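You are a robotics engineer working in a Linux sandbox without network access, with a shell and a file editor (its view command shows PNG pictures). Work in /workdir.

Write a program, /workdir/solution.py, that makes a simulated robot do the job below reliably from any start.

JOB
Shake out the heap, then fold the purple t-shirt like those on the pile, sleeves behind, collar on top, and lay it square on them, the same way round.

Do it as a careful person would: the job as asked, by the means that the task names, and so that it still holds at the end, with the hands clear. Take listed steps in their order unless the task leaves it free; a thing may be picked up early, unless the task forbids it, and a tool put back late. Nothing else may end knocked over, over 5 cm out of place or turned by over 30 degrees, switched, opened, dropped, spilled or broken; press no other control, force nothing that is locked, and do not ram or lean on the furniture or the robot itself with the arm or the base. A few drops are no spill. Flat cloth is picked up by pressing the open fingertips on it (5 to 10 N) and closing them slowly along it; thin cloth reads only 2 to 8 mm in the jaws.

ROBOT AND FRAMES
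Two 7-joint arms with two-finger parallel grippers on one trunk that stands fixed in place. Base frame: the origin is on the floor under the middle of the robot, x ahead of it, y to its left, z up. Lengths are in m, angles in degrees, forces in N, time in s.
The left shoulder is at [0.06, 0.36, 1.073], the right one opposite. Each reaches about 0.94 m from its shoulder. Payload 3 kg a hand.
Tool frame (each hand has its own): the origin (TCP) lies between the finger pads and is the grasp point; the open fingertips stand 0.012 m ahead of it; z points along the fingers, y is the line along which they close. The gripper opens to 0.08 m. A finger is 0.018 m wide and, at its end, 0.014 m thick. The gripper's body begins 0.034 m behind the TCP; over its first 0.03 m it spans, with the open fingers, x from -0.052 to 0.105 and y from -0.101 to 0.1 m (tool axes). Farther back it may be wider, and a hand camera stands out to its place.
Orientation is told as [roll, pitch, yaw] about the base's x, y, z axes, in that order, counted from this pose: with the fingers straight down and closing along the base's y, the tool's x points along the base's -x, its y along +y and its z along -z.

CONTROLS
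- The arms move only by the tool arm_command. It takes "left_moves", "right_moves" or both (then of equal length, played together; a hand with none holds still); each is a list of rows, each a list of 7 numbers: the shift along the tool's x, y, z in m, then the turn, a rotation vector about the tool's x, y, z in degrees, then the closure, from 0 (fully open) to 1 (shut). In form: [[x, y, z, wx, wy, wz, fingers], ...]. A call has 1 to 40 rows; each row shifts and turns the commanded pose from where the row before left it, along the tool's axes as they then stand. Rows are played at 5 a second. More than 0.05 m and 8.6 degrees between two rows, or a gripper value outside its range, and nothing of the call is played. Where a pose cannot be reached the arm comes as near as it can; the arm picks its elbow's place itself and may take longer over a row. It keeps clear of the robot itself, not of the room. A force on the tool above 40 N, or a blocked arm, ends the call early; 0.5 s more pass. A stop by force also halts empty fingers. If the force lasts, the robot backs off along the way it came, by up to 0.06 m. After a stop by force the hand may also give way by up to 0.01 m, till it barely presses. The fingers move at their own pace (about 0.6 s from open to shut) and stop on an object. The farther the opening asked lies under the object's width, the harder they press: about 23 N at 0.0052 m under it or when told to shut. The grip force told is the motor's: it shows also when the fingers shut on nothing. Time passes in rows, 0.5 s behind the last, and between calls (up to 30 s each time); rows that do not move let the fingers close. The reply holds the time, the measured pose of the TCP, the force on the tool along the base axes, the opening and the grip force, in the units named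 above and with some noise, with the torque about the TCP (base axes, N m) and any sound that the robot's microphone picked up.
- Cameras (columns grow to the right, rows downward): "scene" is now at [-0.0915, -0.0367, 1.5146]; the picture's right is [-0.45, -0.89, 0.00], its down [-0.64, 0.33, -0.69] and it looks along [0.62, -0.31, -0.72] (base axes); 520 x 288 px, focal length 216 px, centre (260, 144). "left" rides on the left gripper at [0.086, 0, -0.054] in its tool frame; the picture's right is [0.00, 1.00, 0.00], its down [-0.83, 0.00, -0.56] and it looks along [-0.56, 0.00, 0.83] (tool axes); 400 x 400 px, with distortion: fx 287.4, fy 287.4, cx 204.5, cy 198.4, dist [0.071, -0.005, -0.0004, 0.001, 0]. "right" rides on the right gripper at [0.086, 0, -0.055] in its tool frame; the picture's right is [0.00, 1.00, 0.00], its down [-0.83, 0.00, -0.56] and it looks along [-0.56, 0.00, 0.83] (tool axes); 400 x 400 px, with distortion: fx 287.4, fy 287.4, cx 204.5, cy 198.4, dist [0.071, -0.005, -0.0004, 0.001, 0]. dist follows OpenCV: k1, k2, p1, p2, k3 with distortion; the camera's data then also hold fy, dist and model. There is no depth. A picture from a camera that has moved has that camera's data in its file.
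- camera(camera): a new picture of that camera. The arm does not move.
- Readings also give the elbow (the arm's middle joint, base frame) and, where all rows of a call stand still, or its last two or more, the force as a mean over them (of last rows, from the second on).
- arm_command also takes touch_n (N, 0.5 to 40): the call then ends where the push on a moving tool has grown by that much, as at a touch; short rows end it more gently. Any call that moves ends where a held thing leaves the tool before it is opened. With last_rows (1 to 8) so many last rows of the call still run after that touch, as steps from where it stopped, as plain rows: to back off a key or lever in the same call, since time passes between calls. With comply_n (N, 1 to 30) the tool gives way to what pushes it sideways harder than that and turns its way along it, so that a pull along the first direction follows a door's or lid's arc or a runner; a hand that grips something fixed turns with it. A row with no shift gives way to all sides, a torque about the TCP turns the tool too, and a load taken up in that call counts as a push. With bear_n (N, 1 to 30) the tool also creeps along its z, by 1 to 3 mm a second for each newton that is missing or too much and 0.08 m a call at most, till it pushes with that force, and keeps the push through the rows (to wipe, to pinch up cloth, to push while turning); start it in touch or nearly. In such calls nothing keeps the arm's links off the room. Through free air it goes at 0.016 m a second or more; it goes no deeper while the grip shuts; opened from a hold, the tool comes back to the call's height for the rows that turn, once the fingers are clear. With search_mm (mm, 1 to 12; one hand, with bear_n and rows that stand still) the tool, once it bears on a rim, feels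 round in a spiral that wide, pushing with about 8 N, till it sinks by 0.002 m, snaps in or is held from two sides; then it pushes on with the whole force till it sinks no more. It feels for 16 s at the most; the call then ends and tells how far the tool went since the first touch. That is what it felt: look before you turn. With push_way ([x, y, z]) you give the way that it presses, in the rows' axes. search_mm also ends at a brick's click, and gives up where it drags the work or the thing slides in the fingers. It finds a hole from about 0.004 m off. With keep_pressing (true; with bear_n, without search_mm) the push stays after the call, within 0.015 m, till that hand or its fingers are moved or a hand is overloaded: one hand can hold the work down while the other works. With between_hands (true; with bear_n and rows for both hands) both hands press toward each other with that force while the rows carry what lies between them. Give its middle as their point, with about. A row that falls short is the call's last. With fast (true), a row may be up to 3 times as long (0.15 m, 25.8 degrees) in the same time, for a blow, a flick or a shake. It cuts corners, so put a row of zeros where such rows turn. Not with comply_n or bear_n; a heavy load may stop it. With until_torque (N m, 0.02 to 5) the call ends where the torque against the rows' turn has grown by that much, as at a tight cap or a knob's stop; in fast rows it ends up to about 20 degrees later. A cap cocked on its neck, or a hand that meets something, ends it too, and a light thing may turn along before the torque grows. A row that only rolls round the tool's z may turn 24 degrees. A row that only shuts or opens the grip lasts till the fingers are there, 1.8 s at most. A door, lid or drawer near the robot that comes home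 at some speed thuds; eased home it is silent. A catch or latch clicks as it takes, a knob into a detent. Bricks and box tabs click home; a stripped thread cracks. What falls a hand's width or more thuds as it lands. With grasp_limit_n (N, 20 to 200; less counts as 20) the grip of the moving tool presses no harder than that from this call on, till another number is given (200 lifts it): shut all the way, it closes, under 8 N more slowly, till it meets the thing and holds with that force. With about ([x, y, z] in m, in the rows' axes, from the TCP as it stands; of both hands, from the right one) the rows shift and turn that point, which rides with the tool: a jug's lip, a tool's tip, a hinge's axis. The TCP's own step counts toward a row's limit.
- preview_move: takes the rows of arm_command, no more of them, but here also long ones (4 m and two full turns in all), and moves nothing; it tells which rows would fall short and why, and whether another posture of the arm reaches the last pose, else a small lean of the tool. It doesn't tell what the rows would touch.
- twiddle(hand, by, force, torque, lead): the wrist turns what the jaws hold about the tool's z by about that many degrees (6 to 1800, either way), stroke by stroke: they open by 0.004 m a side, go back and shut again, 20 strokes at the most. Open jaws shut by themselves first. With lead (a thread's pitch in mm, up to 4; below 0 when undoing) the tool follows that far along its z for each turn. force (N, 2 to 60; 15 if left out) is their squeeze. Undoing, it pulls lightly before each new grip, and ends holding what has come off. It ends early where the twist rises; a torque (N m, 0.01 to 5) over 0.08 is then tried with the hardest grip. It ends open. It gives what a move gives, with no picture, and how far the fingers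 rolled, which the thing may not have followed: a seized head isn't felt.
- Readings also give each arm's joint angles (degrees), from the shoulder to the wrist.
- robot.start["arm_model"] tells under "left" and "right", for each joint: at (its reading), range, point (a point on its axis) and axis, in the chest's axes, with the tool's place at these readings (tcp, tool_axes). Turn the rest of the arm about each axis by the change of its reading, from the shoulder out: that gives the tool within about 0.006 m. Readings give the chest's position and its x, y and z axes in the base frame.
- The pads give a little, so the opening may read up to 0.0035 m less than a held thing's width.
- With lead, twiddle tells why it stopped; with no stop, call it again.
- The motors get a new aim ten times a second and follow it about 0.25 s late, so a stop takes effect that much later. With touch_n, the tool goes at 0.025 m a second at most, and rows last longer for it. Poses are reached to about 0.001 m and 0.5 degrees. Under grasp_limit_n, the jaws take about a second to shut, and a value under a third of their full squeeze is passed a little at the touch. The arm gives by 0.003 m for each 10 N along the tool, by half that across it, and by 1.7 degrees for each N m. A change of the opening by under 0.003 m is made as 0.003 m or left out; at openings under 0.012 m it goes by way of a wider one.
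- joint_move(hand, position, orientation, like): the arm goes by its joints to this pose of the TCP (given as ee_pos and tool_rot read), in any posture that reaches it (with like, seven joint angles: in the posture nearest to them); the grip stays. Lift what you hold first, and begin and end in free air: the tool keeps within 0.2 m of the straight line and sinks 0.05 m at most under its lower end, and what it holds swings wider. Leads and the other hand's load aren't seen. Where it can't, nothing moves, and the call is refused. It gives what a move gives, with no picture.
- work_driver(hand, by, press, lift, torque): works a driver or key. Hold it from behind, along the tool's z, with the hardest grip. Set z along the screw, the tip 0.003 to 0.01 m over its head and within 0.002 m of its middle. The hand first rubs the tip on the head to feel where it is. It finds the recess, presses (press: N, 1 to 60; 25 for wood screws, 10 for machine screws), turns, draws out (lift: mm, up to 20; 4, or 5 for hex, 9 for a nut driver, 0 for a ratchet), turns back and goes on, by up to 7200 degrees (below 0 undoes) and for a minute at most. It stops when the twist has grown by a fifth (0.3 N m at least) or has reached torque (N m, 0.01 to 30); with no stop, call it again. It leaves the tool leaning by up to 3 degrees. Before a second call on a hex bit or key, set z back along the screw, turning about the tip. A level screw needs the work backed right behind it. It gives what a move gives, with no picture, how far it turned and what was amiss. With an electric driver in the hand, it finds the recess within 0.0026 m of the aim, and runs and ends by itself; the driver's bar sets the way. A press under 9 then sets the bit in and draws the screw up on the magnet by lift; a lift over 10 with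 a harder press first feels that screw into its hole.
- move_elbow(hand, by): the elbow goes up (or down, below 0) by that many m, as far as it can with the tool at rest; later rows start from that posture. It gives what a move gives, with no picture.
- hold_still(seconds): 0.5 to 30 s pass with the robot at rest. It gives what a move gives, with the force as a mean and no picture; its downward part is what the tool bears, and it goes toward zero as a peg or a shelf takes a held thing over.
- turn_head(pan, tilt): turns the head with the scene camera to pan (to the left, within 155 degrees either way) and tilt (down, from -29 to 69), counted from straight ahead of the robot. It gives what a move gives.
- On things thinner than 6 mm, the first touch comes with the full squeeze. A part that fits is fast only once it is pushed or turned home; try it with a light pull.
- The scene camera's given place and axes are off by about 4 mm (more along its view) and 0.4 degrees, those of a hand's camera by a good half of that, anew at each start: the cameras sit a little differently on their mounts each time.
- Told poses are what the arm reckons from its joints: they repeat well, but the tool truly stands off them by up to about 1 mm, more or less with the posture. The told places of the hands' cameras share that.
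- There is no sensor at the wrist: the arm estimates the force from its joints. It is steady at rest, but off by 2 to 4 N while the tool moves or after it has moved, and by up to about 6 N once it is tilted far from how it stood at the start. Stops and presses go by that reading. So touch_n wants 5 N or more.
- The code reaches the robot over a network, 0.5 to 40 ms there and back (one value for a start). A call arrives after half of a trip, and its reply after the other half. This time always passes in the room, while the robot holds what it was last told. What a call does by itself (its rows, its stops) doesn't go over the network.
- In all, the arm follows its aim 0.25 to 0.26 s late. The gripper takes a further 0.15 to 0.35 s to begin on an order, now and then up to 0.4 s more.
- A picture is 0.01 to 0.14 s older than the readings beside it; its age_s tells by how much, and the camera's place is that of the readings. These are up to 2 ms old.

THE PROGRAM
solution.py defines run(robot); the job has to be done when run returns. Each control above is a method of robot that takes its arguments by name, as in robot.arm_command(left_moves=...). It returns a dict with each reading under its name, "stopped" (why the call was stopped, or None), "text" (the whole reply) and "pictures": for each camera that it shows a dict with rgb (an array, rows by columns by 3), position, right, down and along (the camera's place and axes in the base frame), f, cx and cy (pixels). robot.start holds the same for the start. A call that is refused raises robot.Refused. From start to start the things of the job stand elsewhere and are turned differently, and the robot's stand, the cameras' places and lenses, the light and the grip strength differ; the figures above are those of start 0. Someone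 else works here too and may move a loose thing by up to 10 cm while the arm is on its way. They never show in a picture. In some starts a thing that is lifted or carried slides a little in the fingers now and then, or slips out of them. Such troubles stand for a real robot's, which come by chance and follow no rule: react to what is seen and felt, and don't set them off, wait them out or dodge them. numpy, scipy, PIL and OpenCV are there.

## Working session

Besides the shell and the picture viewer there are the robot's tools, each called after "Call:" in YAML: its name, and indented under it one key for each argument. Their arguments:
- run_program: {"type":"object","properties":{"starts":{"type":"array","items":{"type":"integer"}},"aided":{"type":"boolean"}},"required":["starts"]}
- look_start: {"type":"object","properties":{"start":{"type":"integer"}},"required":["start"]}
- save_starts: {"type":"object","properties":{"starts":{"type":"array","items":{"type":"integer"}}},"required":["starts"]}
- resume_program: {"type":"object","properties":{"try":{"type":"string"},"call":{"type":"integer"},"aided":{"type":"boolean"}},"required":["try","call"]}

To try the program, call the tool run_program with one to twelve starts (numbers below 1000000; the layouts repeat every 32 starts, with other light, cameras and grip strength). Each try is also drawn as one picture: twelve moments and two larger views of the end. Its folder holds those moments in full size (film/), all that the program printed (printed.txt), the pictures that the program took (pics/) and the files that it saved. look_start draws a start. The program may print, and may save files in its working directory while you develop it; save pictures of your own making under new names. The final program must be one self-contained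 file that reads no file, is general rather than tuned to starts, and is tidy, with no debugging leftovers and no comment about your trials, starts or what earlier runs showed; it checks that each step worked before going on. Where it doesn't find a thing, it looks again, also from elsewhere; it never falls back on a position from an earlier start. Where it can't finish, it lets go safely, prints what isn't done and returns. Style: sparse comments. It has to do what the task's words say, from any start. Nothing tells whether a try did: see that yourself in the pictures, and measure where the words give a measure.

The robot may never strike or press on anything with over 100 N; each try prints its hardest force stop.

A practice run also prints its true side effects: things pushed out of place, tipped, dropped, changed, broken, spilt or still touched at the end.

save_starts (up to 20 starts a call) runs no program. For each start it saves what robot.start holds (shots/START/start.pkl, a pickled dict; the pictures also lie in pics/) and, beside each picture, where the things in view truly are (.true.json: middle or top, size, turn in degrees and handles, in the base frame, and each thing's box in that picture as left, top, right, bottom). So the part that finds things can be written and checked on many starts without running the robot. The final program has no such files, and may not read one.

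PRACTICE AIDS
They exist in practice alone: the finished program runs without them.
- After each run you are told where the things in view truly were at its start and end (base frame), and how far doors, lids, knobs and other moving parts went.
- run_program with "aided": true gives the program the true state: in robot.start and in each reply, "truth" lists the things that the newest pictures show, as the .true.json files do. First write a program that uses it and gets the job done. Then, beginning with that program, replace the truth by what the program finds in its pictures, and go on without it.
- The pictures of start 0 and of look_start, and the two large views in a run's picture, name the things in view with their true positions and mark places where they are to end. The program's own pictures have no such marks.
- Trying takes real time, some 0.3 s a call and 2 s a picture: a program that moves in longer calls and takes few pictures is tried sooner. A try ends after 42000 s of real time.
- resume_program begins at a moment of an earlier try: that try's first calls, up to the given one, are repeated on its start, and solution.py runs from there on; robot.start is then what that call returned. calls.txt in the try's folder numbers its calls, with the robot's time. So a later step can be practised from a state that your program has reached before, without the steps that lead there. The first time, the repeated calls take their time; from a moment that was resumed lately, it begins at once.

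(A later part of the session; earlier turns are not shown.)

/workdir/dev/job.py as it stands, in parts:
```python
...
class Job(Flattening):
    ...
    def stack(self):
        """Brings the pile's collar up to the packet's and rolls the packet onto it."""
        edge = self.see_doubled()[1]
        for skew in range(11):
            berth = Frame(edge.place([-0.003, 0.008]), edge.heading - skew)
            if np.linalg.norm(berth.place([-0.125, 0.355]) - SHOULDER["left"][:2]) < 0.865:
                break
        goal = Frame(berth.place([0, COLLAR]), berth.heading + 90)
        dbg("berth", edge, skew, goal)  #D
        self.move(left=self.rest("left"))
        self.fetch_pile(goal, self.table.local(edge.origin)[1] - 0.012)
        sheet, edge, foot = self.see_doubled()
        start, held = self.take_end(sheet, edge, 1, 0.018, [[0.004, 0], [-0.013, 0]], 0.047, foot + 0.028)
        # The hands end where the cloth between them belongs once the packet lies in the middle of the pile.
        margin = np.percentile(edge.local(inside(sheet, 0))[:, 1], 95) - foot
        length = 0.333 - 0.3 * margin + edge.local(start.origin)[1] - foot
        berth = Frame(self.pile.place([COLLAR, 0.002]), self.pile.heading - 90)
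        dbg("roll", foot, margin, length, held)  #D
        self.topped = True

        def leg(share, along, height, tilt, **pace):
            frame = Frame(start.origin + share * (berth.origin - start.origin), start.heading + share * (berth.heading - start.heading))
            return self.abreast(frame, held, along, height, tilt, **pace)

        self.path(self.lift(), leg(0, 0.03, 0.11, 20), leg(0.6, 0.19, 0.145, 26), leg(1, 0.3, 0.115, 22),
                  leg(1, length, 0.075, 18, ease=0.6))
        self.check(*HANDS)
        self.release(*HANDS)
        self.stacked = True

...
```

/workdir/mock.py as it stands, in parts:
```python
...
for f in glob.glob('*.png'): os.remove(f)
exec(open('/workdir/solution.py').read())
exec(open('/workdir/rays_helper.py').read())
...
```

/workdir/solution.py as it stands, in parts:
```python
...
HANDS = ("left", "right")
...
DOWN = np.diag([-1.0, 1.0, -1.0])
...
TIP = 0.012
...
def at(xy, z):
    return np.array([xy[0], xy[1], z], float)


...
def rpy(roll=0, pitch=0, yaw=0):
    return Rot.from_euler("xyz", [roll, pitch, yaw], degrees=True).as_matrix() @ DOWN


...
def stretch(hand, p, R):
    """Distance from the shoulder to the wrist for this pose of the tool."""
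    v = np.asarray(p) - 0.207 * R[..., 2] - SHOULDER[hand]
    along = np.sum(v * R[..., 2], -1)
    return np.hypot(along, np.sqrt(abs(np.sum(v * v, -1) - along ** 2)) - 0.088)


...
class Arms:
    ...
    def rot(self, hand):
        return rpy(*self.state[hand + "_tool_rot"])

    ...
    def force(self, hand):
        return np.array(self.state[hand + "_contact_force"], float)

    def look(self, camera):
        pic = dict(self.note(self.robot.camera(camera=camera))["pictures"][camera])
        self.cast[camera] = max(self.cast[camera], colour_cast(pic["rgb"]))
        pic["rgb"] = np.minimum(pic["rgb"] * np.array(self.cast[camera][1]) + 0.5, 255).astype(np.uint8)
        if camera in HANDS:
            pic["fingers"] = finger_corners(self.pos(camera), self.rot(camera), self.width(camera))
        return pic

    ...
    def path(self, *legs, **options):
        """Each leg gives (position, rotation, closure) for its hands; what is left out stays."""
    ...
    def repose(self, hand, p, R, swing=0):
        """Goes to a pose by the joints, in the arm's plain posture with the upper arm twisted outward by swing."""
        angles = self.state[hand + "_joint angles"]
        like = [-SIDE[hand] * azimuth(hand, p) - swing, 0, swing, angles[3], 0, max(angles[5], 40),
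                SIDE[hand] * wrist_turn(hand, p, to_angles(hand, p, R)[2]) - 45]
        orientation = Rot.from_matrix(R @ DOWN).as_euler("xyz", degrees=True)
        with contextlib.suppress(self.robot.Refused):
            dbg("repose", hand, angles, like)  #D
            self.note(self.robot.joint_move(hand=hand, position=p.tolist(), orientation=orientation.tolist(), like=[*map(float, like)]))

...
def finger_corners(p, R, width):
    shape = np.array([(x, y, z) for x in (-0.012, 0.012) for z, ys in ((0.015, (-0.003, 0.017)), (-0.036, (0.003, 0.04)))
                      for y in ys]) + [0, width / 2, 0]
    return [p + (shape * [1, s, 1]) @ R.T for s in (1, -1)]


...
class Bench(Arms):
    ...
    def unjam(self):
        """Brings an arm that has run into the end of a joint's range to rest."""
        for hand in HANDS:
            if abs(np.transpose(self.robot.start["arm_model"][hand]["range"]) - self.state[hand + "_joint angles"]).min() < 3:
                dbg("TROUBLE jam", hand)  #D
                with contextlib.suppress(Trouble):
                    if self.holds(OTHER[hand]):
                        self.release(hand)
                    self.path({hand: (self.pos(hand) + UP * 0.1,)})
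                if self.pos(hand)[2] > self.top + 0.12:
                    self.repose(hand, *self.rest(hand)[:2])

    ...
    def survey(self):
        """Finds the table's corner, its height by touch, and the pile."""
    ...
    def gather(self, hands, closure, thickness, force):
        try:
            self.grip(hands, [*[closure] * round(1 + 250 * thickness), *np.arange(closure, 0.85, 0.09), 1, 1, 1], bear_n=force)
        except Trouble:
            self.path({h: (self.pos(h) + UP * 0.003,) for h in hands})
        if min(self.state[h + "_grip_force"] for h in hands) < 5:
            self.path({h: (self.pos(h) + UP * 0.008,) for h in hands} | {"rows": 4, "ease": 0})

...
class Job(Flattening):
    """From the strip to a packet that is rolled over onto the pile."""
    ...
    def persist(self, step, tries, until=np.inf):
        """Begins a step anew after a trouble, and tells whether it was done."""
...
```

```bash
cd /workdir && cat hang.py tools.py fin.py res2.py st2.py
```

```text
from tools import *
import re,os
def states(run):
    L=open(run+'/trace.txt').read().split('\n'); out=[]; P={}
    fs=sorted(glob.glob(run+'/pics/*.png'),key=lambda f:int(os.path.basename(f).split('_')[0]))
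    fs=[f for f in fs if not os.path.basename(f).startswith('000')]; k=0; fs=fs[len(fs)-sum(bool(re.match(r'\d+ \S+ look',l)) for l in L):]
    for i,l in enumerate(L):
        if l.startswith('    l ') or l.startswith('    r '): P[l[4]]=np.array(eval(l.split()[1])); P[l[4]+'w']=float(l.split()[6])
        if l.startswith('# survey'): P['top']=float(l.split()[2])
        if re.match(r'\d+ \S+ look',l):
            T=None
            if L[i+1].startswith('    T'): t=L[i+1].split(); T=np.array(eval(t[1])+[eval(t[2])])
            out.append(dict(P,file=fs[k],call=int(l.split()[0]),where=l.split()[2],T=T)); k+=1
    return out
if __name__=='__main__':
    ims=[]
    for run in sys.argv[1:]:
        S=states(run)
        for s,n in zip(S,S[1:]+[{'where':''}]):
            if 'spread' in s['where'] and 'spread' not in n['where']:
                sh=upright(load(s['file']),s['l'],s['r']); im=sh.rgb[:360,40:510,::-1].copy()
                im=np.clip(im*1.5,0,255).astype(np.uint8)
                if s['T'] is not None:
                    for k,c in enumerate(sh.cell(s['T'])): cv2.putText(im,'HHCCN'[k],(int(c[1])-44,int(c[0])+5),0,0.7,(0,200,0),2)
                cv2.putText(im,s['file'][5:16]+' %d'%s['call'],(3,350),0,0.7,(0,0,255),2); ims.append(im)
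        while len(ims)%5 and len(sys.argv)<8: ims.append(ims[0]*0)
    mont(ims,'pics/m.png',5,0.72)
import json,glob,sys,numpy as np,cv2
from mont import mont
exec(open('/workdir/dev/base.py').read())
exec(open('/workdir/dev/vis.py').read())
def load(f,w=0.08):
    f=f.replace('.png','')
    p=json.load(open(f+'.json'))
    for k in ('position','right','down','along','dist'):
        if k in p: p[k]=np.array(p[k],float)
    p['rgb']=cv2.imread(f+'.png')[...,::-1].copy()
    if 'dist' in p:
        y=p['right'];z=-0.5632*p['down']+0.8264*p['along'];x=np.cross(y,z);R=np.column_stack([x,y,z])
        p['tcp']=p['position']-R@[0.086,0,-0.054]
        p['fingers']=finger_corners(p['tcp'],R,w)
    return p
def wall(p,x,y0=0.45,y1=-0.65,z0=1.6,z1=0.7,res=0.002):
    Z,Y=np.meshgrid(np.arange(z0,z1,-res),np.arange(y0,y1,-res),indexing='ij')
    uv=project(p,np.stack([Z*0+x,Y,Z],-1)).astype(np.float32)
    return cv2.remap(p['rgb'][...,::-1],uv[...,0],uv[...,1],cv2.INTER_CUBIC)
def top(p,z,x0=1.1,x1=0.3,y0=0.3,y1=-0.95,res=0.002,grid=True):
    X,Y=np.meshgrid(np.arange(x0,x1,-res),np.arange(y0,y1,-res),indexing='ij')
    uv=project(p,np.stack([X,Y,X*0+z],-1)).astype(np.float32)
    im=cv2.remap(p['rgb'][...,::-1],uv[...,0],uv[...,1],cv2.INTER_CUBIC)
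    if grid:
        for x in np.arange(0,1.3,0.1):
            for y in np.arange(-1.2,0.5,0.1):
                cv2.circle(im,(int(round((y0-y)/res)),int(round((x0-x)/res))),2 if abs(y)<1e-6 or abs(x-0.5)<1e-6 else 1,(0,0,255),-1)
    return im
exec(open('/workdir/dev/shirt.py').read())
def dbg(*a): pass
from tools import *
import os,re
def files(run):
    return sorted(glob.glob(run+'/pics/*.png'),key=lambda f:int(os.path.basename(f).split('_')[0]))[3:]
def num(f): return int(os.path.basename(f).split('_')[0])
def judges(run):
    fs=files(run)
    return [i for i in range(len(fs)-1) if 'right' in fs[i] and 'right' in fs[i+1] and num(fs[i+1])==num(fs[i])+1]
TOP={215:.741,216:.741,217:.740,218:.744,219:.750,220:.737,221:.742,222:.751,223:.748,226:.750,229:.734,234:.741}
if __name__=='__main__':
    for s in TOP:
        run='runs/035_start%d'%s; fs=files(run)
        print(s,[fs[i][-13:] for i in judges(run)])
def both(run,n,z):
    ps=[load(run+'/pics/%03d_left'%n),load(run+'/pics/%03d_right'%(n+1))]
    sheets=[from_above(p,z) for p in ps]; sheet=sheets[0]
    places = sheet.place(np.moveaxis(np.indices(sheet.seen.shape), 0, -1))
    far = [np.linalg.norm(places - p['tcp'], axis=-1) + 9 * ~s.seen for p, s in zip(ps, sheets)]
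    sheet.rgb = np.choose(np.argmin(far, 0)[..., None], [s.rgb for s in sheets])
    sheet.seen = (np.min(far, 0) < 9)&(places[...,0]<1.0)
    return sheet
from fin import *
def crop(pic,F,z,res=0.001):
    U,V=np.meshgrid(np.arange(0.24,-0.24,-res),np.arange(-0.2,0.2,res),indexing='ij')
    P=np.dstack([F.place(np.stack([U,V],-1)),U*0+z]); uv=project(pic,P).astype(np.float32)
    return cv2.remap(pic['rgb'],uv[...,0],uv[...,1],cv2.INTER_CUBIC)
def cont(m): return max(cv2.findContours(m.astype(np.uint8),cv2.RETR_EXTERNAL,cv2.CHAIN_APPROX_NONE)[0],key=len)
def ext(m):
    if not m.any(): return np.zeros(4,int)
    r,c=np.nonzero(m); return np.array([c.min()-200,c.max()-200,240-r.max(),240-r.min()])
def mid(m):
    rows=[np.nonzero(x)[0] for x in m[120:380]]; cols=[np.nonzero(x)[0] for x in m.T[100:300]]
    return np.round([np.median([x[0] for x in rows if len(x)])-200,np.median([x[-1] for x in rows if len(x)])-200,240-np.median([x[-1] for x in cols if len(x)]),240-np.median([x[0] for x in cols if len(x)])])
if __name__=='__main__':
  ims=[]
  for a in sys.argv[1:]:
    run=glob.glob('runs/%s_*start%s'%tuple(a.split('_')))[0]; fs=files(run); top=TOP[int(a.split('_')[1])]
    J=[j for j in judges(run) if 'left' in fs[j-2] and 'right' in fs[j-3] and num(fs[j-2])-num(fs[j-3])<6 and num(fs[j-3])-num(fs[j-4])>1]
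    for j in J:
        pic=load(fs[j-3]); F=find_pile(pic,top+0.036,90)
        if F is None: continue
        im0=crop(pic,F,top+0.029)
        r,g,bl=np.moveaxis(im0.astype(float)+8,-1,0); y=np.log(g/bl); y0=np.percentile(y,85)
        ym=largest(ndimage.binary_opening(ndimage.binary_fill_holes((y>y0-0.3)&(r>0.9*g)&(r<1.5*g)&(np.log(r/g)<0.4*y)&(abs(np.arange(400)-200)<146)),iterations=5))
        im1=crop(load(fs[j]),F,top+0.045); m1=largest(ndimage.binary_fill_holes(purple(im1)))
        print(a,num(fs[j]),'(left right fold collar) pile',ext(ym),'| shirt extreme',ext(m1)-ext(ym),'median',mid(m1)-mid(ym),'| size',np.diff(ext(ym))[::2],np.diff(ext(m1))[::2])
        cv2.drawContours(im1,[cont(ym)],0,(255,0,0),1)
        cv2.putText(im1,a+' %d %s'%(num(fs[j]),'ok' if j==J[-1] else 'REJ'),(3,470),0,0.7,(255,0,0),2)
        ims.append(im1[...,::-1].copy())
    pic=load(fs[-1]); G=find_pile(pic,top+0.045,0,True)
    if G: im2=crop(pic,G,top+0.045); cv2.putText(im2,a+' end',(3,470),0,0.7,(255,0,0),2); ims.append(im2[...,::-1].copy())
  mont(ims,'pics/m.png',6 if len(ims)>6 else 3,0.76 if len(ims)>6 else 1.2)
from res2 import *
# stages before each judge: strip, packet, doubled, doubled with pile, result
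ims=[]
for a in sys.argv[1:]:
    r,s,n=a.split('_'); run='runs/%s_start%s'%(r,s); fs=files(run); top=TOP[int(s)]
    j=[num(f) for f in fs].index(int(n))
    P=[num(fs[i]) for i in range(j) if 'left' in fs[i] and 'right' in fs[i+1] and num(fs[i+1])==num(fs[i])+1][-4:]
    for k,z in zip(P,(.008,.012,.025)):
        sh=both(run,k,top+z); m=cloth(sh); rr,c=np.argwhere(m).mean(0).astype(int); w=190 if z==.008 else 110 if z==.012 else 80
        ims.append(sh.rgb[rr-100:rr+100,c-w:c+w,::-1].copy())
    sh=from_above(load(fs[j]),top+.045); m=cloth(sh); rr,c=np.argwhere(m).mean(0).astype(int); ims.append(sh.rgb[rr-100:rr+100,c-110:c+110,::-1].copy())
    im=np.hstack([np.pad(x,((0,200-len(x)),(0,0),(0,0))) for x in ims[-4:]]); del ims[-4:]; cv2.putText(im,a,(3,15),0,0.5,(0,0,255),1); ims.append(im)
mont(ims,'pics/m.png',2 if len(ims)>4 else 1,1.0 if len(ims)>4 else 1.7)
```

```bash
cd /workdir && ls runs/035_start216/pics | grep png | tr '\n' ' '; cat > smoke.py <<'EOF'
import sys,os,glob,json
os.makedirs('/tmp/smoke',exist_ok=True); os.chdir('/tmp/smoke')
exec(open('/workdir/solution.py').read())
RUN='/workdir/runs/035_start216'; TOPZ=0.741
fs=sorted(glob.glob(RUN+'/pics/*.png'))[3:]
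def load(f):
    p=json.load(open(f[:-4]+'.json'))
    for k in ('position','right','down','along','dist'):
        if k in p: p[k]=np.array(p[k],float)
    p['rgb']=cv2.imread(f)[...,::-1].copy(); return p
class Mock:
    class Refused(Exception): pass
    def __init__(s):
        s.t=0; s.i=0; s.p={'left':np.array([0.56,0,1.05]),'right':np.array([0.37,-0.45,1.05])}; s.R={k:DOWN.copy() for k in HANDS}; s.c={k:0. for k in HANDS}; s.start=s.reply(); s.last={}
    def reply(s,**k):
        r={'time':round(s.t,1),'stopped':None,'text':'','pictures':{}}
        for h in HANDS:
            r.update({h+'_ee_pos':s.p[h].tolist(),h+'_tool_rot':Rot.from_matrix(s.R[h]@DOWN).as_euler('xyz',degrees=True).tolist(),h+'_contact_force':[0,0,0],h+'_width':max(0.004,round(0.08*(1-s.c[h]),4)),h+'_grip_force':20,h+'_joint angles':[0,0,0,90,0,60,0],'arm_model':{k:{'range':[[-164,164]]*7} for k in HANDS},h+'_elbow':[0,0,1.4]})
        return r|k
    def turn_head(s,**k): return s.reply()
    move_elbow=turn_head
    def joint_move(s,hand,position,orientation,like=None):
        s.p[hand]=np.array(position); s.R[hand]=rpy(*orientation); return s.reply()
    def arm_command(s,left_moves=None,right_moves=None,fast=False,touch_n=None,bear_n=None,**k):
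        M={h:m for h,m in zip(HANDS,(left_moves,right_moves)) if m}; assert not(fast and bear_n)
        n=len(next(iter(M.values()))); assert n<=40 and all(len(m)==n for m in M.values())
        for i in range(n):
            s.t+=0.2
            for h,m in M.items():
                r=np.array(m[i]); f=3 if fast else 1; assert np.linalg.norm(r[:3])<=0.05*f and np.linalg.norm(r[3:6])<=8.6*f,r
                p=s.p[h]+s.R[h]@r[:3]; R=s.R[h]@Rot.from_rotvec(r[3:6],degrees=True).as_matrix()
                if stretch(h,p,R)>0.712: print('REACH',h)
                if touch_n and p[2]<TOPZ+TIP+.0007: s.p[h]=at(p,TOPZ+TIP+.0007); return s.reply(stopped='touch')
                s.p[h],s.R[h],s.c[h]=p,R,r[6]
        return s.reply()
    def camera(s,camera):
        j=s.i
        while j<len(fs) and 'scene' in fs[j] and camera!='scene': j+=1
        if camera=='left':
            while 'left' not in fs[j]: j+=1
        if j<len(fs) and camera in os.path.basename(fs[j]): s.last[camera]=fs[j]; s.i=j+1
        print(camera,os.path.basename(s.last[camera]),end='; ')
        return s.reply(pictures={camera:load(s.last[camera])})
m=Mock(); job=Job(m)
_look=Arms.look
def look(self,camera):
    p=_look(self,camera)
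    if 'dist' in p:
        y=p['right'];z=-0.5632*p['down']+0.8264*p['along'];x=np.cross(y,z);R=np.column_stack([x,y,z])
        p['fingers']=finger_corners(p['position']-R@[0.086,0,-0.054],R,0.08)
    return p
Arms.look=look
job.survey()
P=[i for i in range(len(fs)-1) if 'left' in fs[i] and 'right' in fs[i+1] and int(fs[i+1].split('/')[-1][:3])==int(fs[i].split('/')[-1][:3])+1]
m.i=P[-4]
for step in (job.fold_across,job.double_back,job.stack,job.judge,job.tidy,job.give_up):
    print('\n',step.__name__); print(job.persist(step,1))
EOF
python3 smoke.py; grep '^#' /tmp/smoke/trace.txt | cut -c1-170
```

```text
000_left.png 000_right.png 000_scene.png 002_left.png 007_right.png 012_right.png 014_left.png 015_right.png 021_scene.png 025_right.png 027_left.png 028_right.png 034_scene.png 038_right.png 045_scene.png 047_left.png 053_scene.png 055_scene.png 057_scene.png 059_scene.png 061_scene.png 063_scene.png 068_right.png 074_scene.png 076_scene.png 082_left.png 083_right.png 090_scene.png 092_scene.png 097_left.png 098_right.png 107_left.png 108_right.png 109_scene.png 114_scene.png 120_left.png 121_right.png 129_left.png 130_right.png 134_right.png 141_right.png 146_right.png 153_right.png 156_right.png 160_right.png 163_right.png 167_left.png 168_right.png 177_right.png 178_right.png 180_right.png 185_right.png 188_right.png 193_right.png 196_right.png left 002_left.png; right 007_right.png; 
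 fold_across
left 107_left.png; right 108_right.png; scene 109_scene.png; scene 114_scene.png; True

 double_back
left 120_left.png; right 121_right.png; scene 114_scene.png; scene 114_scene.png; True

 stack
left 129_left.png; right 130_right.png; right 134_right.png; right 141_right.png; right 146_right.png; right 153_right.png; right 156_right.png; right 160_right.png; right 163_right.png; left 167_left.png; right 168_right.png; True

 judge
right 177_right.png; right 178_right.png; True

 tidy
right 180_right.png; right 185_right.png; right 188_right.png; right 193_right.png; right 196_right.png; right 196_right.png; right 196_right.png; right 196_right.png; right 196_right.png; right 196_right.png; tidy: the pile is not back in its place
False

 give_up
True
# pile Frame([0.6975,-0.7624],3.6) [0.3498,0.2769]
# survey 0.741 Frame([0.4516,0.1327],-3.8) Frame([0.6975,-0.7624],3.6)
# repose right [0,0,0,90,0,60,0] [-47.15,0,35,90,0,60,-8.397]
# box Frame([0.5759,-0.2908],-4.4) [0.2698,0.6877]
# corners Frame([0.5725,-0.278],-3.7) [[-0.1097,-0.312],[0.1123,-0.3114]]
# drawn 0.3938 [-0.1142,0.1402] [-0.1344,0.1301]
# repose right [0,0,0,90,0,60,0] [-36.59,0,35,90,0,60,2.161]
# box Frame([0.568,-0.2178],-9.5) [0.2736,0.3318]
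# corners Frame([0.5709,-0.2056],-9.9) [[-0.1223,-0.1146],[0.1153,-0.1254]]
# repose right [0,0,0,90,0,60,0] [-34.1,0,35,90,0,60,4.651]
# box Frame([0.6157,0.0483],-12.5) [0.2817,0.1946]
# berth Frame([0.5919,-0.0472],-11.6) 0 Frame([0.5484,-0.2434],78.4)
# expect Frame([0.6975,-0.7624],3.6)
# pile Frame([0.6972,-0.8171],-3.3) [0.3499,0.2772]
# expect Frame([0.533,-0.538],-3.3)
# pile Frame([0.5351,-0.5369],-2.7) [0.3486,0.2771]
# expect Frame([0.7614,-0.3612],78.4)
# pile Frame([0.7534,-0.3552],76.6) [0.3505,0.2783]
# expect Frame([0.5486,-0.2989],76.6)
# pile Frame([0.5516,-0.2962],76.9) [0.3507,0.2768]
# plan 0.0537 [[90,0.0148,-50.45],[0,0.0506,42.91]]
# expect Frame([0.5372,-0.2928],76.2)
# pile Frame([0.5647,-0.2499],79.9) [0.353,0.277]
# plan 0.0151 [[90,0.0172,-89.52]]
# expect Frame([0.5478,-0.2467],78.3)
# pile Frame([0.5505,-0.2499],80.3) [0.3521,0.2776]
# plan 0.0079 [[0,0.006,-158.1]]
# expect Frame([0.5516,-0.244],79.3)
# pile Frame([0.5529,-0.2395],80.1) [0.3522,0.2782]
# plan 0.0065 []
# repose right [0,0,0,90,0,60,0] [-34.1,0,35,90,0,60,4.651]
# box Frame([0.6158,0.0484],-12.5) [0.2815,0.1947]
# corners Frame([0.5925,-0.0475],-11.5) [[-0.1029,-0.0304],[0.1191,-0.0308]]
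# roll -0.0565 0.0425 0.3461 [[-0.1029,0.0002],[0.1191,-0.0002]]
# slid [0.0008,0,0,0]
# skew -1.203 False
# judge [-0.0096,0.0011,0.0009,0.0066] 0.0105 -0.5912 -0.0116
# expect Frame([0.5529,-0.2395],80.1)
# pile Frame([0.5602,-0.2413],80.6) [0.3678,0.2907]
# plan 0.7057 [[270,0.3021,-300],[270,0.3555,38.02]]
# expect Frame([0.7172,-0.4629],-10.0)
# pile Frame([0.7061,-0.4639],-9.3) [0.3666,0.2769]
# plan 0.3319 [[0,0.0112,-76.85],[270,0.3529,38.95]]
# expect Frame([0.7172,-0.4658],-10.1)
# pile Frame([0.7095,-0.464],-8.3) [0.3655,0.2771]
# plan 0.3336 [[270,0.3562,35.4]]
# expect Frame([0.6952,-0.7893],3.3)
# pile Frame([0.712,-0.7315],4.6) [0.3669,0.2863]
# plan 0.0885 [[90,0.0891,-300],[270,0.1768,145.5]]
# expect Frame([0.7254,-0.6442],-22.1)
# pile Frame([0.7137,-0.7615],5.3) [0.3664,0.2887]
# plan 0.0606 [[270,0.052,-56.6]]
# expect Frame([0.7172,-0.8134],2.4)
# pile Frame([0.7137,-0.7615],5.3) [0.3664,0.2887]
# plan 0.0606 [[270,0.052,-56.6]]
# expect Frame([0.7172,-0.8134],2.4)
# pile Frame([0.7137,-0.7615],5.3) [0.3664,0.2887]
# plan 0.0606 [[270,0.052,-56.6]]
# expect Frame([0.7172,-0.8134],2.4)
# pile Frame([0.7137,-0.7615],5.3) [0.3664,0.2887]
# plan 0.0606 [[270,0.052,-56.6]]
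# expect Frame([0.7172,-0.8134],2.4)
# pile Frame([0.7137,-0.7615],5.3) [0.3664,0.2887]
# plan 0.0606 [[270,0.052,-56.6]]
# expect Frame([0.7172,-0.8134],2.4)
# pile Frame([0.7137,-0.7615],5.3) [0.3664,0.2887]
# TROUBLE the pile is not back in its place
```

```bash
cd /workdir && ls /tmp/dbl.pk && python3 t43.py | grep neat | sed 's/\[[^|]*|/|/' | cut -c1-150
```

```text
/tmp/dbl.pk
033_192 168 0 0 | slid [0. 0. 0. 0.] neat True pleat False [[10, 4, -1, 14], 8, -4750, -9]
033_196 185 0 0 | slid [0. 0. 0. 0.] neat True pleat False [[4, -6, 5, -7], 3, -962, -1]
033_198 187 0 0 | slid [5. 0. 0. 0.] neat True pleat False [[-8, 9, 18, 9], 8, 589, -2]
033_200 165 1 1 | slid [10.  0.  0.  2.] neat False pleat False [[-20, 6, 22, 16], 7, 3744, 1]
033_203 142 0 0 | slid [0. 0. 0. 0.] neat True pleat False [[6, -5, 1, 4], 10, -5025, -14]
033_205 190 0 0 | slid [0. 0. 0. 0.] neat True pleat False [[1, 12, -7, -10], 12, -5428, -1]
033_207 128 0 0 | slid [0. 0. 0. 0.] neat True pleat False [[1, 2, -6, 8], 5, -2986, -12]
033_208 160 0 0 | slid [0. 0. 0. 0.] neat True pleat False [[2, -5, 3, -4], 12, 3529, 3]
033_209 122 0 0 | slid [ 54.   0.   0. 118.] neat False pleat False [[-52, 100, 57, -123], 15, -878, -11]
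033_210 206 0 0 | slid [2. 0. 0. 0.] neat True pleat False [[-8, -7, 1, 5], 10, -2132, -14]
033_213 190 0 0 | slid [0. 0. 0. 0.] neat True pleat False [[-6, 1, -2, -6], 8, -744, -11]
033_214 162 0 0 | slid [0. 0. 0. 0.] neat True pleat False [[4, 7, 0, 5], 8, -1992, -3]
035_215 169 0 0 | slid [0. 0. 0. 2.] neat False pleat False [[4, 12, -11, -27], 8, 818, -4]
035_215 410 0 0 | slid [0. 0. 0. 3.] neat False pleat False [[1, 13, -5, -30], 8, -774, -8]
035_215 679 0 0 | slid [0. 0. 0. 3.] neat True pleat False [[-5, 12, -14, -22], 11, -3301, -14]
035_216 129 0 0 | slid [1. 0. 0. 0.] neat True pleat False [[-10, 1, 1, 6], 11, 171, -12]
035_217 160 0 0 | slid [0. 0. 0. 0.] neat True pleat False [[9, 6, -11, 2], 12, -70, 2]
035_218 125 1 1 | slid [2. 0. 0. 0.] neat False pleat True [[-9, -11, 16, 12], 17, 24762, -11]
035_218 336 0 0 | slid [0. 0. 0. 0.] neat True pleat False [[3, -3, 17, 1], 8, 2108, 4]
035_219 172 1 1 | slid [0. 0. 0. 3.] neat False pleat True [[8, 9, -5, -33], 4, 1420, 24]
035_219 354 0 0 | slid [0. 0. 0. 1.] neat True pleat False [[-8, 5, 5, -20], 7, -2480, -15]
035_220 673 0 0 | slid [1. 0. 0. 0.] neat True pleat False [[-8, -7, 6, -3], 7, 1408, 4]
035_221 152 0 0 | slid [2. 0. 0. 0.] neat True pleat False [[-16, 5, 14, 5], 5, 208, -11]
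035_222 159 0 0 | slid [0. 0. 0. 0.] neat True pleat False [[7, 2, -8, -2], 5, -1772, -4]
035_223 210 1 1 | slid [1. 0. 0. 0.] neat True pleat False [[-6, 0, -2, 8], 11, 5223, 10]
035_229 337 1 1 | slid [2. 0. 0. 2.] neat False pleat False [[-9, 5, 10, -10], 14, 26635, -10]
035_229 532 1 1 | slid [10.  0.  0. 21.] neat False pleat False [[-11, 18, 11, -22], 13, 4373, 7]
035_234 155 0 0 | slid [24.  0. 12. 57.] neat False pleat False [[-14, 44, 0, -63], 17, -5793, -32]
035_234 371 0 0 | slid [0. 0. 2. 2.] neat True pleat False [[13, 14, -17, -20], 6, -1144, 19]
```

```bash
cd /workdir && sed -i 's/length = 0.333 - 0.3/length = 0.334 - 0.3/' dev/job.py && printf '\nPATIENCE = 800\n' > dev/x10.py && ./build.sh dev/x10.py && rm -rf dev_036 && cp -r dev dev_036 && tail -3 solution.py
```

```text
Arms.note = _noted

PATIENCE = 800
```

Call:
run_program:
  starts: [226,220,218,229,215,10,41,146,235,236,237,238]

```text
start 226: the program ran to its end; ended at 673 s after 342 calls; force stops 0; side effects: none; picture: runs/036_start226/film.png
truly, at the start (base frame, m): purple t-shirt middle [0.673, -0.313, 0.794], its own corners (two of the hem, then the upper outer ends) [[0.789, -0.321, 0.753], [0.729, -0.298, 0.752], [0.678, -0.182, 0.762], [0.727, -0.258, 0.752]], the middle of its top edge [0.602, -0.284, 0.774], 13% lying open; folded yellow t-shirt middle [0.682, -0.672, 0.78], turned -81.0 degrees; folded teal t-shirt middle [0.686, -0.673, 0.76], turned -84.0 degrees
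truly, at the end (base frame, m): purple t-shirt middle [0.66, -0.676, 0.803], its own corners (two of the hem, then the upper outer ends) [[0.78, -0.62, 0.801], [0.788, -0.7, 0.799], [0.726, -0.594, 0.811], [0.734, -0.584, 0.8]], the middle of its top edge [0.847, -0.652, 0.792], 29% lying open; paperback book middle [0.649, 0.407, 0.743], turned -87.0 degrees; paperback book middle [0.651, 0.404, 0.732], turned -91.0 degrees
truly, parts that move: top C key turns from 0 (shut) to 5 (open) degrees: -0 at the start, -0 to -0 on the way, -0 at the end; high B key turns from 0 (shut) to 5 (open) degrees: -0 at the start, -0 to -0 on the way, -0 at the end; high E key turns from 0 (shut) to 5 (open) degrees: -0 at the start, -0 to -0 on the way, -0 at the end; middle B key turns from 0 (shut) to 5 (open) degrees: -0 at the start, -0 to -0 on the way, -0 at the end; middle E key turns from 0 (shut) to 5 (open) degrees: -0 at the start, -0 to -0 on the way, -0 at the end
fold: the packet has a pleat

start 220: the program ran to its end; ended at 496 s after 231 calls; force stops 0; side effects: none; picture: runs/036_start220/film.png
truly, at the start (base frame, m): purple t-shirt middle [0.649, -0.265, 0.78], its own corners (two of the hem, then the upper outer ends) [[0.606, -0.372, 0.739], [0.646, -0.322, 0.739], [0.772, -0.309, 0.748], [0.685, -0.333, 0.739]], the middle of its top edge [0.698, -0.206, 0.761], 13% lying open
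truly, at the end (base frame, m): purple t-shirt middle [0.747, -0.659, 0.791], its own corners (two of the hem, then the upper outer ends) [[0.868, -0.627, 0.787], [0.861, -0.687, 0.786], [0.827, -0.584, 0.799], [0.828, -0.566, 0.789]], the middle of its top edge [0.935, -0.639, 0.778], 28% lying open; paperback book middle [0.64, 0.449, 0.73], turned -86.0 degrees; paperback book middle [0.642, 0.446, 0.719], turned -90.0 degrees
truly, parts that move: high A sharp key turns from 0 (shut) to 5 (open) degrees: -0 at the start, -0 to -0 on the way, -0 at the end; high G sharp key turns from 0 (shut) to 5 (open) degrees: -0 at the start, -0 to -0 on the way, -0 at the end; high F sharp key turns from 0 (shut) to 5 (open) degrees: -0 at the start, -0 to -0 on the way, -0 at the end; high D sharp key turns from 0 (shut) to 5 (open) degrees: -0 at the start, -0 to -0 on the way, -0 at the end; top C key turns from 0 (shut) to 5 (open) degrees: -0 at the start, -0 to -0 on the way, -0 at the end; high B key turns from 0 (shut) to 5 (open) degrees: -0 at the start, -0 to -0 on the way, -0 at the end; high C sharp key turns from 0 (shut) to 5 (open) degrees: -0 at the start, -0 to -0 on the way, -0 at the end; high A key turns from 0 (shut) to 5 (open) degrees: -0 at the start, -0 to -0 on the way, -0 at the end
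fold: stopped in row 12 (right hand): the held thing left the tool; the commanded pose is now the measured one

start 218: the program ran to its end; ended at 878 s after 446 calls; force stops 2, the hardest at 356 N; side effects: none; picture: runs/036_start218/film.png
truly, at the start (base frame, m): purple t-shirt middle [0.686, -0.219, 0.786], its own corners (two of the hem, then the upper outer ends) [[0.546, -0.246, 0.747], [0.678, -0.204, 0.746], [0.648, -0.328, 0.748], [0.587, -0.184, 0.746]], the middle of its top edge [0.813, -0.161, 0.754], 13% lying open
truly, at the end (base frame, m): purple t-shirt middle [0.76, -0.632, 0.796], its own corners (two of the hem, then the upper outer ends) [[0.862, -0.526, 0.792], [0.904, -0.661, 0.791], [0.808, -0.55, 0.801], [0.844, -0.531, 0.799]], the middle of its top edge [0.948, -0.617, 0.786], 30% lying open; paperback book middle [0.603, 0.489, 0.737], turned -81.0 degrees; paperback book middle [0.605, 0.486, 0.726], turned -85.0 degrees
truly, parts that move: high A sharp key turns from 0 (shut) to 5 (open) degrees: -0 at the start, -0 to -0 on the way, -0 at the end; high G sharp key turns from 0 (shut) to 5 (open) degrees: -0 at the start, -0 to -0 on the way, -0 at the end; high F sharp key turns from 0 (shut) to 5 (open) degrees: -0 at the start, -0 to -0 on the way, -0 at the end; high D sharp key turns from 0 (shut) to 5 (open) degrees: -0 at the start, -0 to -0 on the way, -0 at the end; top C key turns from 0 (shut) to 5 (open) degrees: -0 at the start, -0 to -0 on the way, -0 at the end; high B key turns from 0 (shut) to 5 (open) degrees: -0 at the start, -0 to -0 on the way, -0 at the end; high C sharp key turns from 0 (shut) to 5 (open) degrees: -0 at the start, -0 to -0 on the way, -0 at the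 end; high A key turns from 0 (shut) to 5 (open) degrees: -0 at the start, -0 to -0 on the way, -0 at the end
fold: the packet has a pleat
fold: the shirt is not in view
fold: stopped in row 9 (right hand): the force on the tool passed its limit at 356 N (the readings are from after the stop); the commanded pose is now the measured one
fold: the shirt is not in view
fold: the shirt does not lie neatly on the pile
Not done: the shirt does not lie neatly folded on the pile.

start 229: the program ran to its end; ended at 411 s after 195 calls; force stops 0; side effects: none; picture: runs/036_start229/film.png
truly, at the start (base frame, m): purple t-shirt middle [0.66, -0.269, 0.776], its own corners (two of the hem, then the upper outer ends) [[0.519, -0.258, 0.737], [0.657, -0.251, 0.736], [0.594, -0.363, 0.738], [0.575, -0.209, 0.736]], the middle of its top edge [0.798, -0.246, 0.744], 13% lying open
truly, at the end (base frame, m): purple t-shirt middle [0.718, -0.641, 0.788], its own corners (two of the hem, then the upper outer ends) [[0.825, -0.602, 0.783], [0.857, -0.699, 0.776], [0.795, -0.563, 0.795], [0.818, -0.582, 0.787]], the middle of its top edge [0.902, -0.67, 0.776], 28% lying open; paperback book middle [0.64, 0.444, 0.727], turned -86.0 degrees; paperback book middle [0.642, 0.441, 0.716], turned -90.0 degrees
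truly, parts that move: high A sharp key turns from 0 (shut) to 5 (open) degrees: -0 at the start, -0 to -0 on the way, -0 at the end; high G sharp key turns from 0 (shut) to 5 (open) degrees: -0 at the start, -0 to -0 on the way, -0 at the end; high F sharp key turns from 0 (shut) to 5 (open) degrees: -0 at the start, -0 to -0 on the way, -0 at the end; high D sharp key turns from 0 (shut) to 5 (open) degrees: -0 at the start, -0 to -0 on the way, -0 at the end; top C key turns from 0 (shut) to 5 (open) degrees: -0 at the start, -0 to -0 on the way, -0 at the end; high C sharp key turns from 0 (shut) to 5 (open) degrees: -0 at the start, -0 to -0 on the way, -0 at the end; high B key turns from 0 (shut) to 5 (open) degrees: -0 at the start, -0 to -0 on the way, -0 at the end; high A key turns from 0 (shut) to 5 (open) degrees: -0 at the start, -0 to -0 on the way, -0 at the end

start 215: the program ran to its end; ended at 424 s after 211 calls; force stops 0; side effects: none; picture: runs/036_start215/film.png
truly, at the start (base frame, m): purple t-shirt middle [0.684, -0.215, 0.783], its own corners (two of the hem, then the upper outer ends) [[0.58, -0.119, 0.744], [0.692, -0.199, 0.743], [0.574, -0.249, 0.745], [0.654, -0.115, 0.743]], the middle of its top edge [0.807, -0.282, 0.751], 13% lying open
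truly, at the end (base frame, m): purple t-shirt middle [0.789, -0.504, 0.794], its own corners (two of the hem, then the upper outer ends) [[0.922, -0.464, 0.791], [0.912, -0.524, 0.789], [0.863, -0.428, 0.8], [0.875, -0.438, 0.79]], the middle of its top edge [0.975, -0.491, 0.782], 28% lying open; paperback book middle [0.595, 0.492, 0.734], turned -81.0 degrees; paperback book middle [0.597, 0.489, 0.723], turned -85.0 degrees
truly, parts that move: high A sharp key turns from 0 (shut) to 5 (open) degrees: -0 at the start, -0 to -0 on the way, -0 at the end; high G sharp key turns from 0 (shut) to 5 (open) degrees: -0 at the start, -0 to -0 on the way, -0 at the end; top C key turns from 0 (shut) to 5 (open) degrees: -0 at the start, -0 to -0 on the way, -0 at the end; high B key turns from 0 (shut) to 5 (open) degrees: -0 at the start, -0 to -0 on the way, -0 at the end; high F key turns from 0 (shut) to 5 (open) degrees: -0 at the start, -0 to -0 on the way, -0 at the end; high E key turns from 0 (shut) to 5 (open) degrees: -0 at the start, -0 to -0 on the way, -0 at the end; middle B key turns from 0 (shut) to 5 (open) degrees: -0 at the start, -0 to -0 on the way, -0 at the end; middle E key turns from 0 (shut) to 5 (open) degrees: -0 at the start, -0 to -0 on the way, -0 at the end

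start 10: the program ran to its end; ended at 389 s after 192 calls; force stops 0; side effects: none; picture: runs/036_start10/film.png
truly, at the start (base frame, m): purple t-shirt middle [0.676, -0.282, 0.788], its own corners (two of the hem, then the upper outer ends) [[0.781, -0.187, 0.749], [0.691, -0.291, 0.748], [0.652, -0.169, 0.75], [0.778, -0.261, 0.748]], the middle of its top edge [0.597, -0.397, 0.756], 13% lying open
truly, at the end (base frame, m): purple t-shirt middle [0.697, -0.664, 0.799], its own corners (two of the hem, then the upper outer ends) [[0.818, -0.617, 0.795], [0.836, -0.698, 0.794], [0.761, -0.595, 0.805], [0.761, -0.579, 0.795]], the middle of its top edge [0.887, -0.65, 0.788], 28% lying open; paperback book middle [0.647, 0.425, 0.739], turned -86.0 degrees; paperback book middle [0.649, 0.422, 0.728], turned -90.0 degrees
truly, parts that move: high A sharp key turns from 0 (shut) to 5 (open) degrees: -0 at the start, -0 to -0 on the way, -0 at the end; high G sharp key turns from 0 (shut) to 5 (open) degrees: -0 at the start, -0 to -0 on the way, -0 at the end; high F sharp key turns from 0 (shut) to 5 (open) degrees: -0 at the start, -0 to -0 on the way, -0 at the end; top C key turns from 0 (shut) to 5 (open) degrees: -0 at the start, -0 to -0 on the way, -0 at the end; high B key turns from 0 (shut) to 5 (open) degrees: -0 at the start, -0 to -0 on the way, -0 at the end

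start 41: the program ran to its end; ended at 460 s after 215 calls; force stops 0; side effects: none; picture: runs/036_start41/film.png
truly, at the start (base frame, m): purple t-shirt middle [0.664, -0.279, 0.785], its own corners (two of the hem, then the upper outer ends) [[0.604, -0.15, 0.746], [0.677, -0.267, 0.745], [0.549, -0.268, 0.747], [0.674, -0.175, 0.745]], the middle of its top edge [0.752, -0.388, 0.753], 13% lying open; folded yellow t-shirt middle [0.684, -0.68, 0.773], turned -104.0 degrees; folded teal t-shirt middle [0.686, -0.688, 0.753], turned -107.0 degrees
truly, at the end (base frame, m): purple t-shirt middle [0.66, -0.674, 0.796], its own corners (two of the hem, then the upper outer ends) [[0.788, -0.682, 0.793], [0.774, -0.761, 0.792], [0.748, -0.629, 0.802], [0.76, -0.605, 0.793]], the middle of its top edge [0.843, -0.717, 0.785], 28% lying open; paperback book middle [0.654, 0.433, 0.736], turned -87.0 degrees; paperback book middle [0.656, 0.429, 0.725], turned -91.0 degrees
truly, parts that move: top C key turns from 0 (shut) to 5 (open) degrees: -0 at the start, -0 to -0 on the way, -0 at the end; high B key turns from 0 (shut) to 5 (open) degrees: -0 at the start, -0 to -0 on the way, -0 at the end; high E key turns from 0 (shut) to 5 (open) degrees: -0 at the start, -0 to -0 on the way, -0 at the end

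start 146: the program ran to its end; ended at 1097 s after 545 calls; force stops 0; side effects: none; picture: runs/036_start146/film.png
truly, at the start (base frame, m): purple t-shirt middle [0.65, -0.328, 0.779], its own corners (two of the hem, then the upper outer ends) [[0.702, -0.431, 0.738], [0.691, -0.368, 0.738], [0.765, -0.265, 0.747], [0.725, -0.346, 0.737]], the middle of its top edge [0.639, -0.252, 0.76], 13% lying open
truly, at the end (base frame, m): purple t-shirt middle [0.677, -0.71, 0.788], its own corners (two of the hem, then the upper outer ends) [[0.858, -0.711, 0.788], [0.841, -0.784, 0.795], [0.736, -0.647, 0.799], [0.748, -0.651, 0.787]], the middle of its top edge [0.827, -0.736, 0.793], 27% lying open; paperback book middle [0.656, 0.394, 0.728], turned -88.0 degrees; paperback book middle [0.658, 0.391, 0.717], turned -92.0 degrees
truly, parts that move: high A sharp key turns from 0 (shut) to 5 (open) degrees: -0 at the start, -0 to -0 on the way, -0 at the end; high G sharp key turns from 0 (shut) to 5 (open) degrees: -0 at the start, -0 to -0 on the way, -0 at the end; high F sharp key turns from 0 (shut) to 5 (open) degrees: -0 at the start, -0 to -0 on the way, -0 at the end; top C key turns from 0 (shut) to 5 (open) degrees: -0 at the start, -0 to -0 on the way, -0 at the end; high B key turns from 0 (shut) to 5 (open) degrees: -0 at the start, -0 to -0 on the way, -0 at the end; high D sharp key turns from 0 (shut) to 5 (open) degrees: -0 at the start, -0 to -0 on the way, -0 at the end; high F key turns from 0 (shut) to 5 (open) degrees: -0 at the start, -0 to -0 on the way, -0 at the end; high E key turns from 0 (shut) to 5 (open) degrees: -0 at the start, -0 to -0 on the way, -0 at the end
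fold: the packet has a pleat
fold: the shirt does not lie neatly on the pile
fold: the shirt does not lie neatly on the pile
Not done: the shirt does not lie neatly folded on the pile.

start 235: the program ran to its end; ended at 385 s after 185 calls; force stops 0; side effects: none; picture: runs/036_start235/film.png
truly, at the start (base frame, m): purple t-shirt middle [0.687, -0.242, 0.781], its own corners (two of the hem, then the upper outer ends) [[0.793, -0.194, 0.74], [0.729, -0.202, 0.74], [0.629, -0.124, 0.749], [0.709, -0.167, 0.74]], the middle of its top edge [0.611, -0.249, 0.762], 13% lying open
truly, at the end (base frame, m): purple t-shirt middle [0.795, -0.651, 0.791], its own corners (two of the hem, then the upper outer ends) [[0.894, -0.613, 0.793], [0.923, -0.698, 0.781], [0.868, -0.576, 0.803], [0.89, -0.566, 0.799]], the middle of its top edge [0.986, -0.642, 0.78], 28% lying open; paperback book middle [0.625, 0.472, 0.73], turned -84.0 degrees; paperback book middle [0.627, 0.469, 0.719], turned -88.0 degrees
truly, parts that move: high A sharp key turns from 0 (shut) to 5 (open) degrees: -0 at the start, -0 to -0 on the way, -0 at the end; high G sharp key turns from 0 (shut) to 5 (open) degrees: -0 at the start, -0 to -0 on the way, -0 at the end; high F sharp key turns from 0 (shut) to 5 (open) degrees: -0 at the start, -0 to -0 on the way, -0 at the end; top C key turns from 0 (shut) to 5 (open) degrees: -0 at the start, -0 to -0 on the way, -0 at the end; high B key turns from 0 (shut) to 5 (open) degrees: -0 at the start, -0 to -0 on the way, -0 at the end

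start 236: the program ran to its end; ended at 352 s after 164 calls; force stops 0; side effects: none; picture: runs/036_start236/film.png
truly, at the start (base frame, m): purple t-shirt middle [0.688, -0.193, 0.794], its own corners (two of the hem, then the upper outer ends) [[0.653, -0.331, 0.755], [0.67, -0.194, 0.754], [0.77, -0.274, 0.756], [0.614, -0.267, 0.754]], the middle of its top edge [0.688, -0.053, 0.762], 13% lying open; paperback book middle [0.557, 0.506, 0.745], turned -78.0 degrees; paperback book middle [0.56, 0.503, 0.734], turned -82.0 degrees; high A sharp key middle [0.731, 0.58, 0.768], turned to -0.0 degrees (shut 0.0, open 5.0); top C key middle [0.698, 0.598, 0.763], turned to -0.0 degrees (shut 0.0, open 5.0); high B key middle [0.717, 0.603, 0.763], turned to -0.0 degrees (shut 0.0, open 5.0); high G sharp key middle [0.752, 0.582, 0.768], turned to -0.0 degrees (shut 0.0, open 5.0); high F sharp key middle [0.773, 0.585, 0.768], turned to -0.0 degrees (shut 0.0, open 5.0); high A key middle [0.739, 0.611, 0.763], turned to -0.0 degrees (shut 0.0, open 5.0); high G key middle [0.76, 0.613, 0.763], turned to -0.0 degrees (shut 0.0, open 5.0); AA battery middle [0.858, 0.455, 0.759], turned -174.0 degrees; high F key middle [0.782, 0.61, 0.763], turned to -0.0 degrees (shut 0.0, open 5.0); high D sharp key middle [0.815, 0.589, 0.768], turned to -0.0 degrees (shut 0.0, open 5.0); high E key middle [0.8, 0.612, 0.763], turned to -0.0 degrees (shut 0.0, open 5.0); high C sharp key middle [0.836, 0.591, 0.768], turned to -0.0 degrees (shut 0.0, open 5.0); high D key middle [0.822, 0.62, 0.763], turned to -0.0 degrees (shut 0.0, open 5.0)
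truly, at the end (base frame, m): purple t-shirt middle [0.733, -0.583, 0.805], its own corners (two of the hem, then the upper outer ends) [[0.841, -0.552, 0.801], [0.846, -0.604, 0.8], [0.804, -0.499, 0.809], [0.834, -0.545, 0.803]], the middle of its top edge [0.928, -0.585, 0.794], 29% lying open; paperback book middle [0.557, 0.506, 0.745], turned -78.0 degrees; paperback book middle [0.56, 0.503, 0.734], turned -82.0 degrees
truly, parts that move: high A sharp key turns from 0 (shut) to 5 (open) degrees: -0 at the start, -0 to -0 on the way, -0 at the end; top C key turns from 0 (shut) to 5 (open) degrees: -0 at the start, -0 to -0 on the way, -0 at the end; high B key turns from 0 (shut) to 5 (open) degrees: -0 at the start, -0 to -0 on the way, -0 at the end; high G sharp key turns from 0 (shut) to 5 (open) degrees: -0 at the start, -0 to -0 on the way, -0 at the end; high F sharp key turns from 0 (shut) to 5 (open) degrees: -0 at the start, -0 to -0 on the way, -0 at the end; high A key turns from 0 (shut) to 5 (open) degrees: -0 at the start, -0 to -0 on the way, -0 at the end; high G key turns from 0 (shut) to 5 (open) degrees: -0 at the start, -0 to -0 on the way, -0 at the end; high F key turns from 0 (shut) to 5 (open) degrees: -0 at the start, -0 to -0 on the way, -0 at the end

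start 237: the program ran to its end; ended at 365 s after 176 calls; force stops 0; side effects: none; picture: runs/036_start237/film.png
truly, at the start (base frame, m): purple t-shirt middle [0.692, -0.177, 0.782], its own corners (two of the hem, then the upper outer ends) [[0.806, -0.195, 0.741], [0.748, -0.167, 0.741], [0.708, -0.047, 0.75], [0.75, -0.127, 0.741]], the middle of its top edge [0.624, -0.142, 0.763], 13% lying open
truly, at the end (base frame, m): purple t-shirt middle [0.77, -0.61, 0.792], its own corners (two of the hem, then the upper outer ends) [[0.882, -0.556, 0.786], [0.887, -0.633, 0.791], [0.847, -0.555, 0.803], [0.866, -0.553, 0.793]], the middle of its top edge [0.96, -0.594, 0.78], 29% lying open; paperback book middle [0.56, 0.533, 0.732], turned -78.0 degrees; paperback book middle [0.562, 0.53, 0.721], turned -82.0 degrees
truly, parts that move: high A sharp key turns from 0 (shut) to 5 (open) degrees: -0 at the start, -0 to -0 on the way, -0 at the end; high G sharp key turns from 0 (shut) to 5 (open) degrees: -0 at the start, -0 to -0 on the way, -0 at the end; high F sharp key turns from 0 (shut) to 5 (open) degrees: -0 at the start, -0 to -0 on the way, -0 at the end; high D sharp key turns from 0 (shut) to 5 (open) degrees: -0 at the start, -0 to -0 on the way, -0 at the end; top C key turns from 0 (shut) to 5 (open) degrees: -0 at the start, -0 to -0 on the way, -0 at the end; high C sharp key turns from 0 (shut) to 5 (open) degrees: -0 at the start, -0 to -0 on the way, -0 at the end; high B key turns from 0 (shut) to 5 (open) degrees: -0 at the start, -0 to -0 on the way, -0 at the end; high A key turns from 0 (shut) to 5 (open) degrees: -0 at the start, -0 to -0 on the way, -0 at the end

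start 238: the program ran to its end; ended at 360 s after 175 calls; force stops 0; side effects: none; picture: runs/036_start238/film.png
truly, at the start (base frame, m): purple t-shirt middle [0.7, -0.162, 0.79], its own corners (two of the hem, then the upper outer ends) [[0.606, -0.269, 0.751], [0.684, -0.155, 0.75], [0.736, -0.272, 0.752], [0.601, -0.195, 0.75]], the middle of its top edge [0.764, -0.038, 0.758], 13% lying open
truly, at the end (base frame, m): purple t-shirt middle [0.762, -0.504, 0.802], its own corners (two of the hem, then the upper outer ends) [[0.872, -0.454, 0.797], [0.89, -0.504, 0.796], [0.826, -0.417, 0.804], [0.856, -0.454, 0.801]], the middle of its top edge [0.946, -0.485, 0.79], 28% lying open; paperback book middle [0.566, 0.537, 0.741], turned -77.0 degrees; paperback book middle [0.569, 0.534, 0.73], turned -81.0 degrees
```

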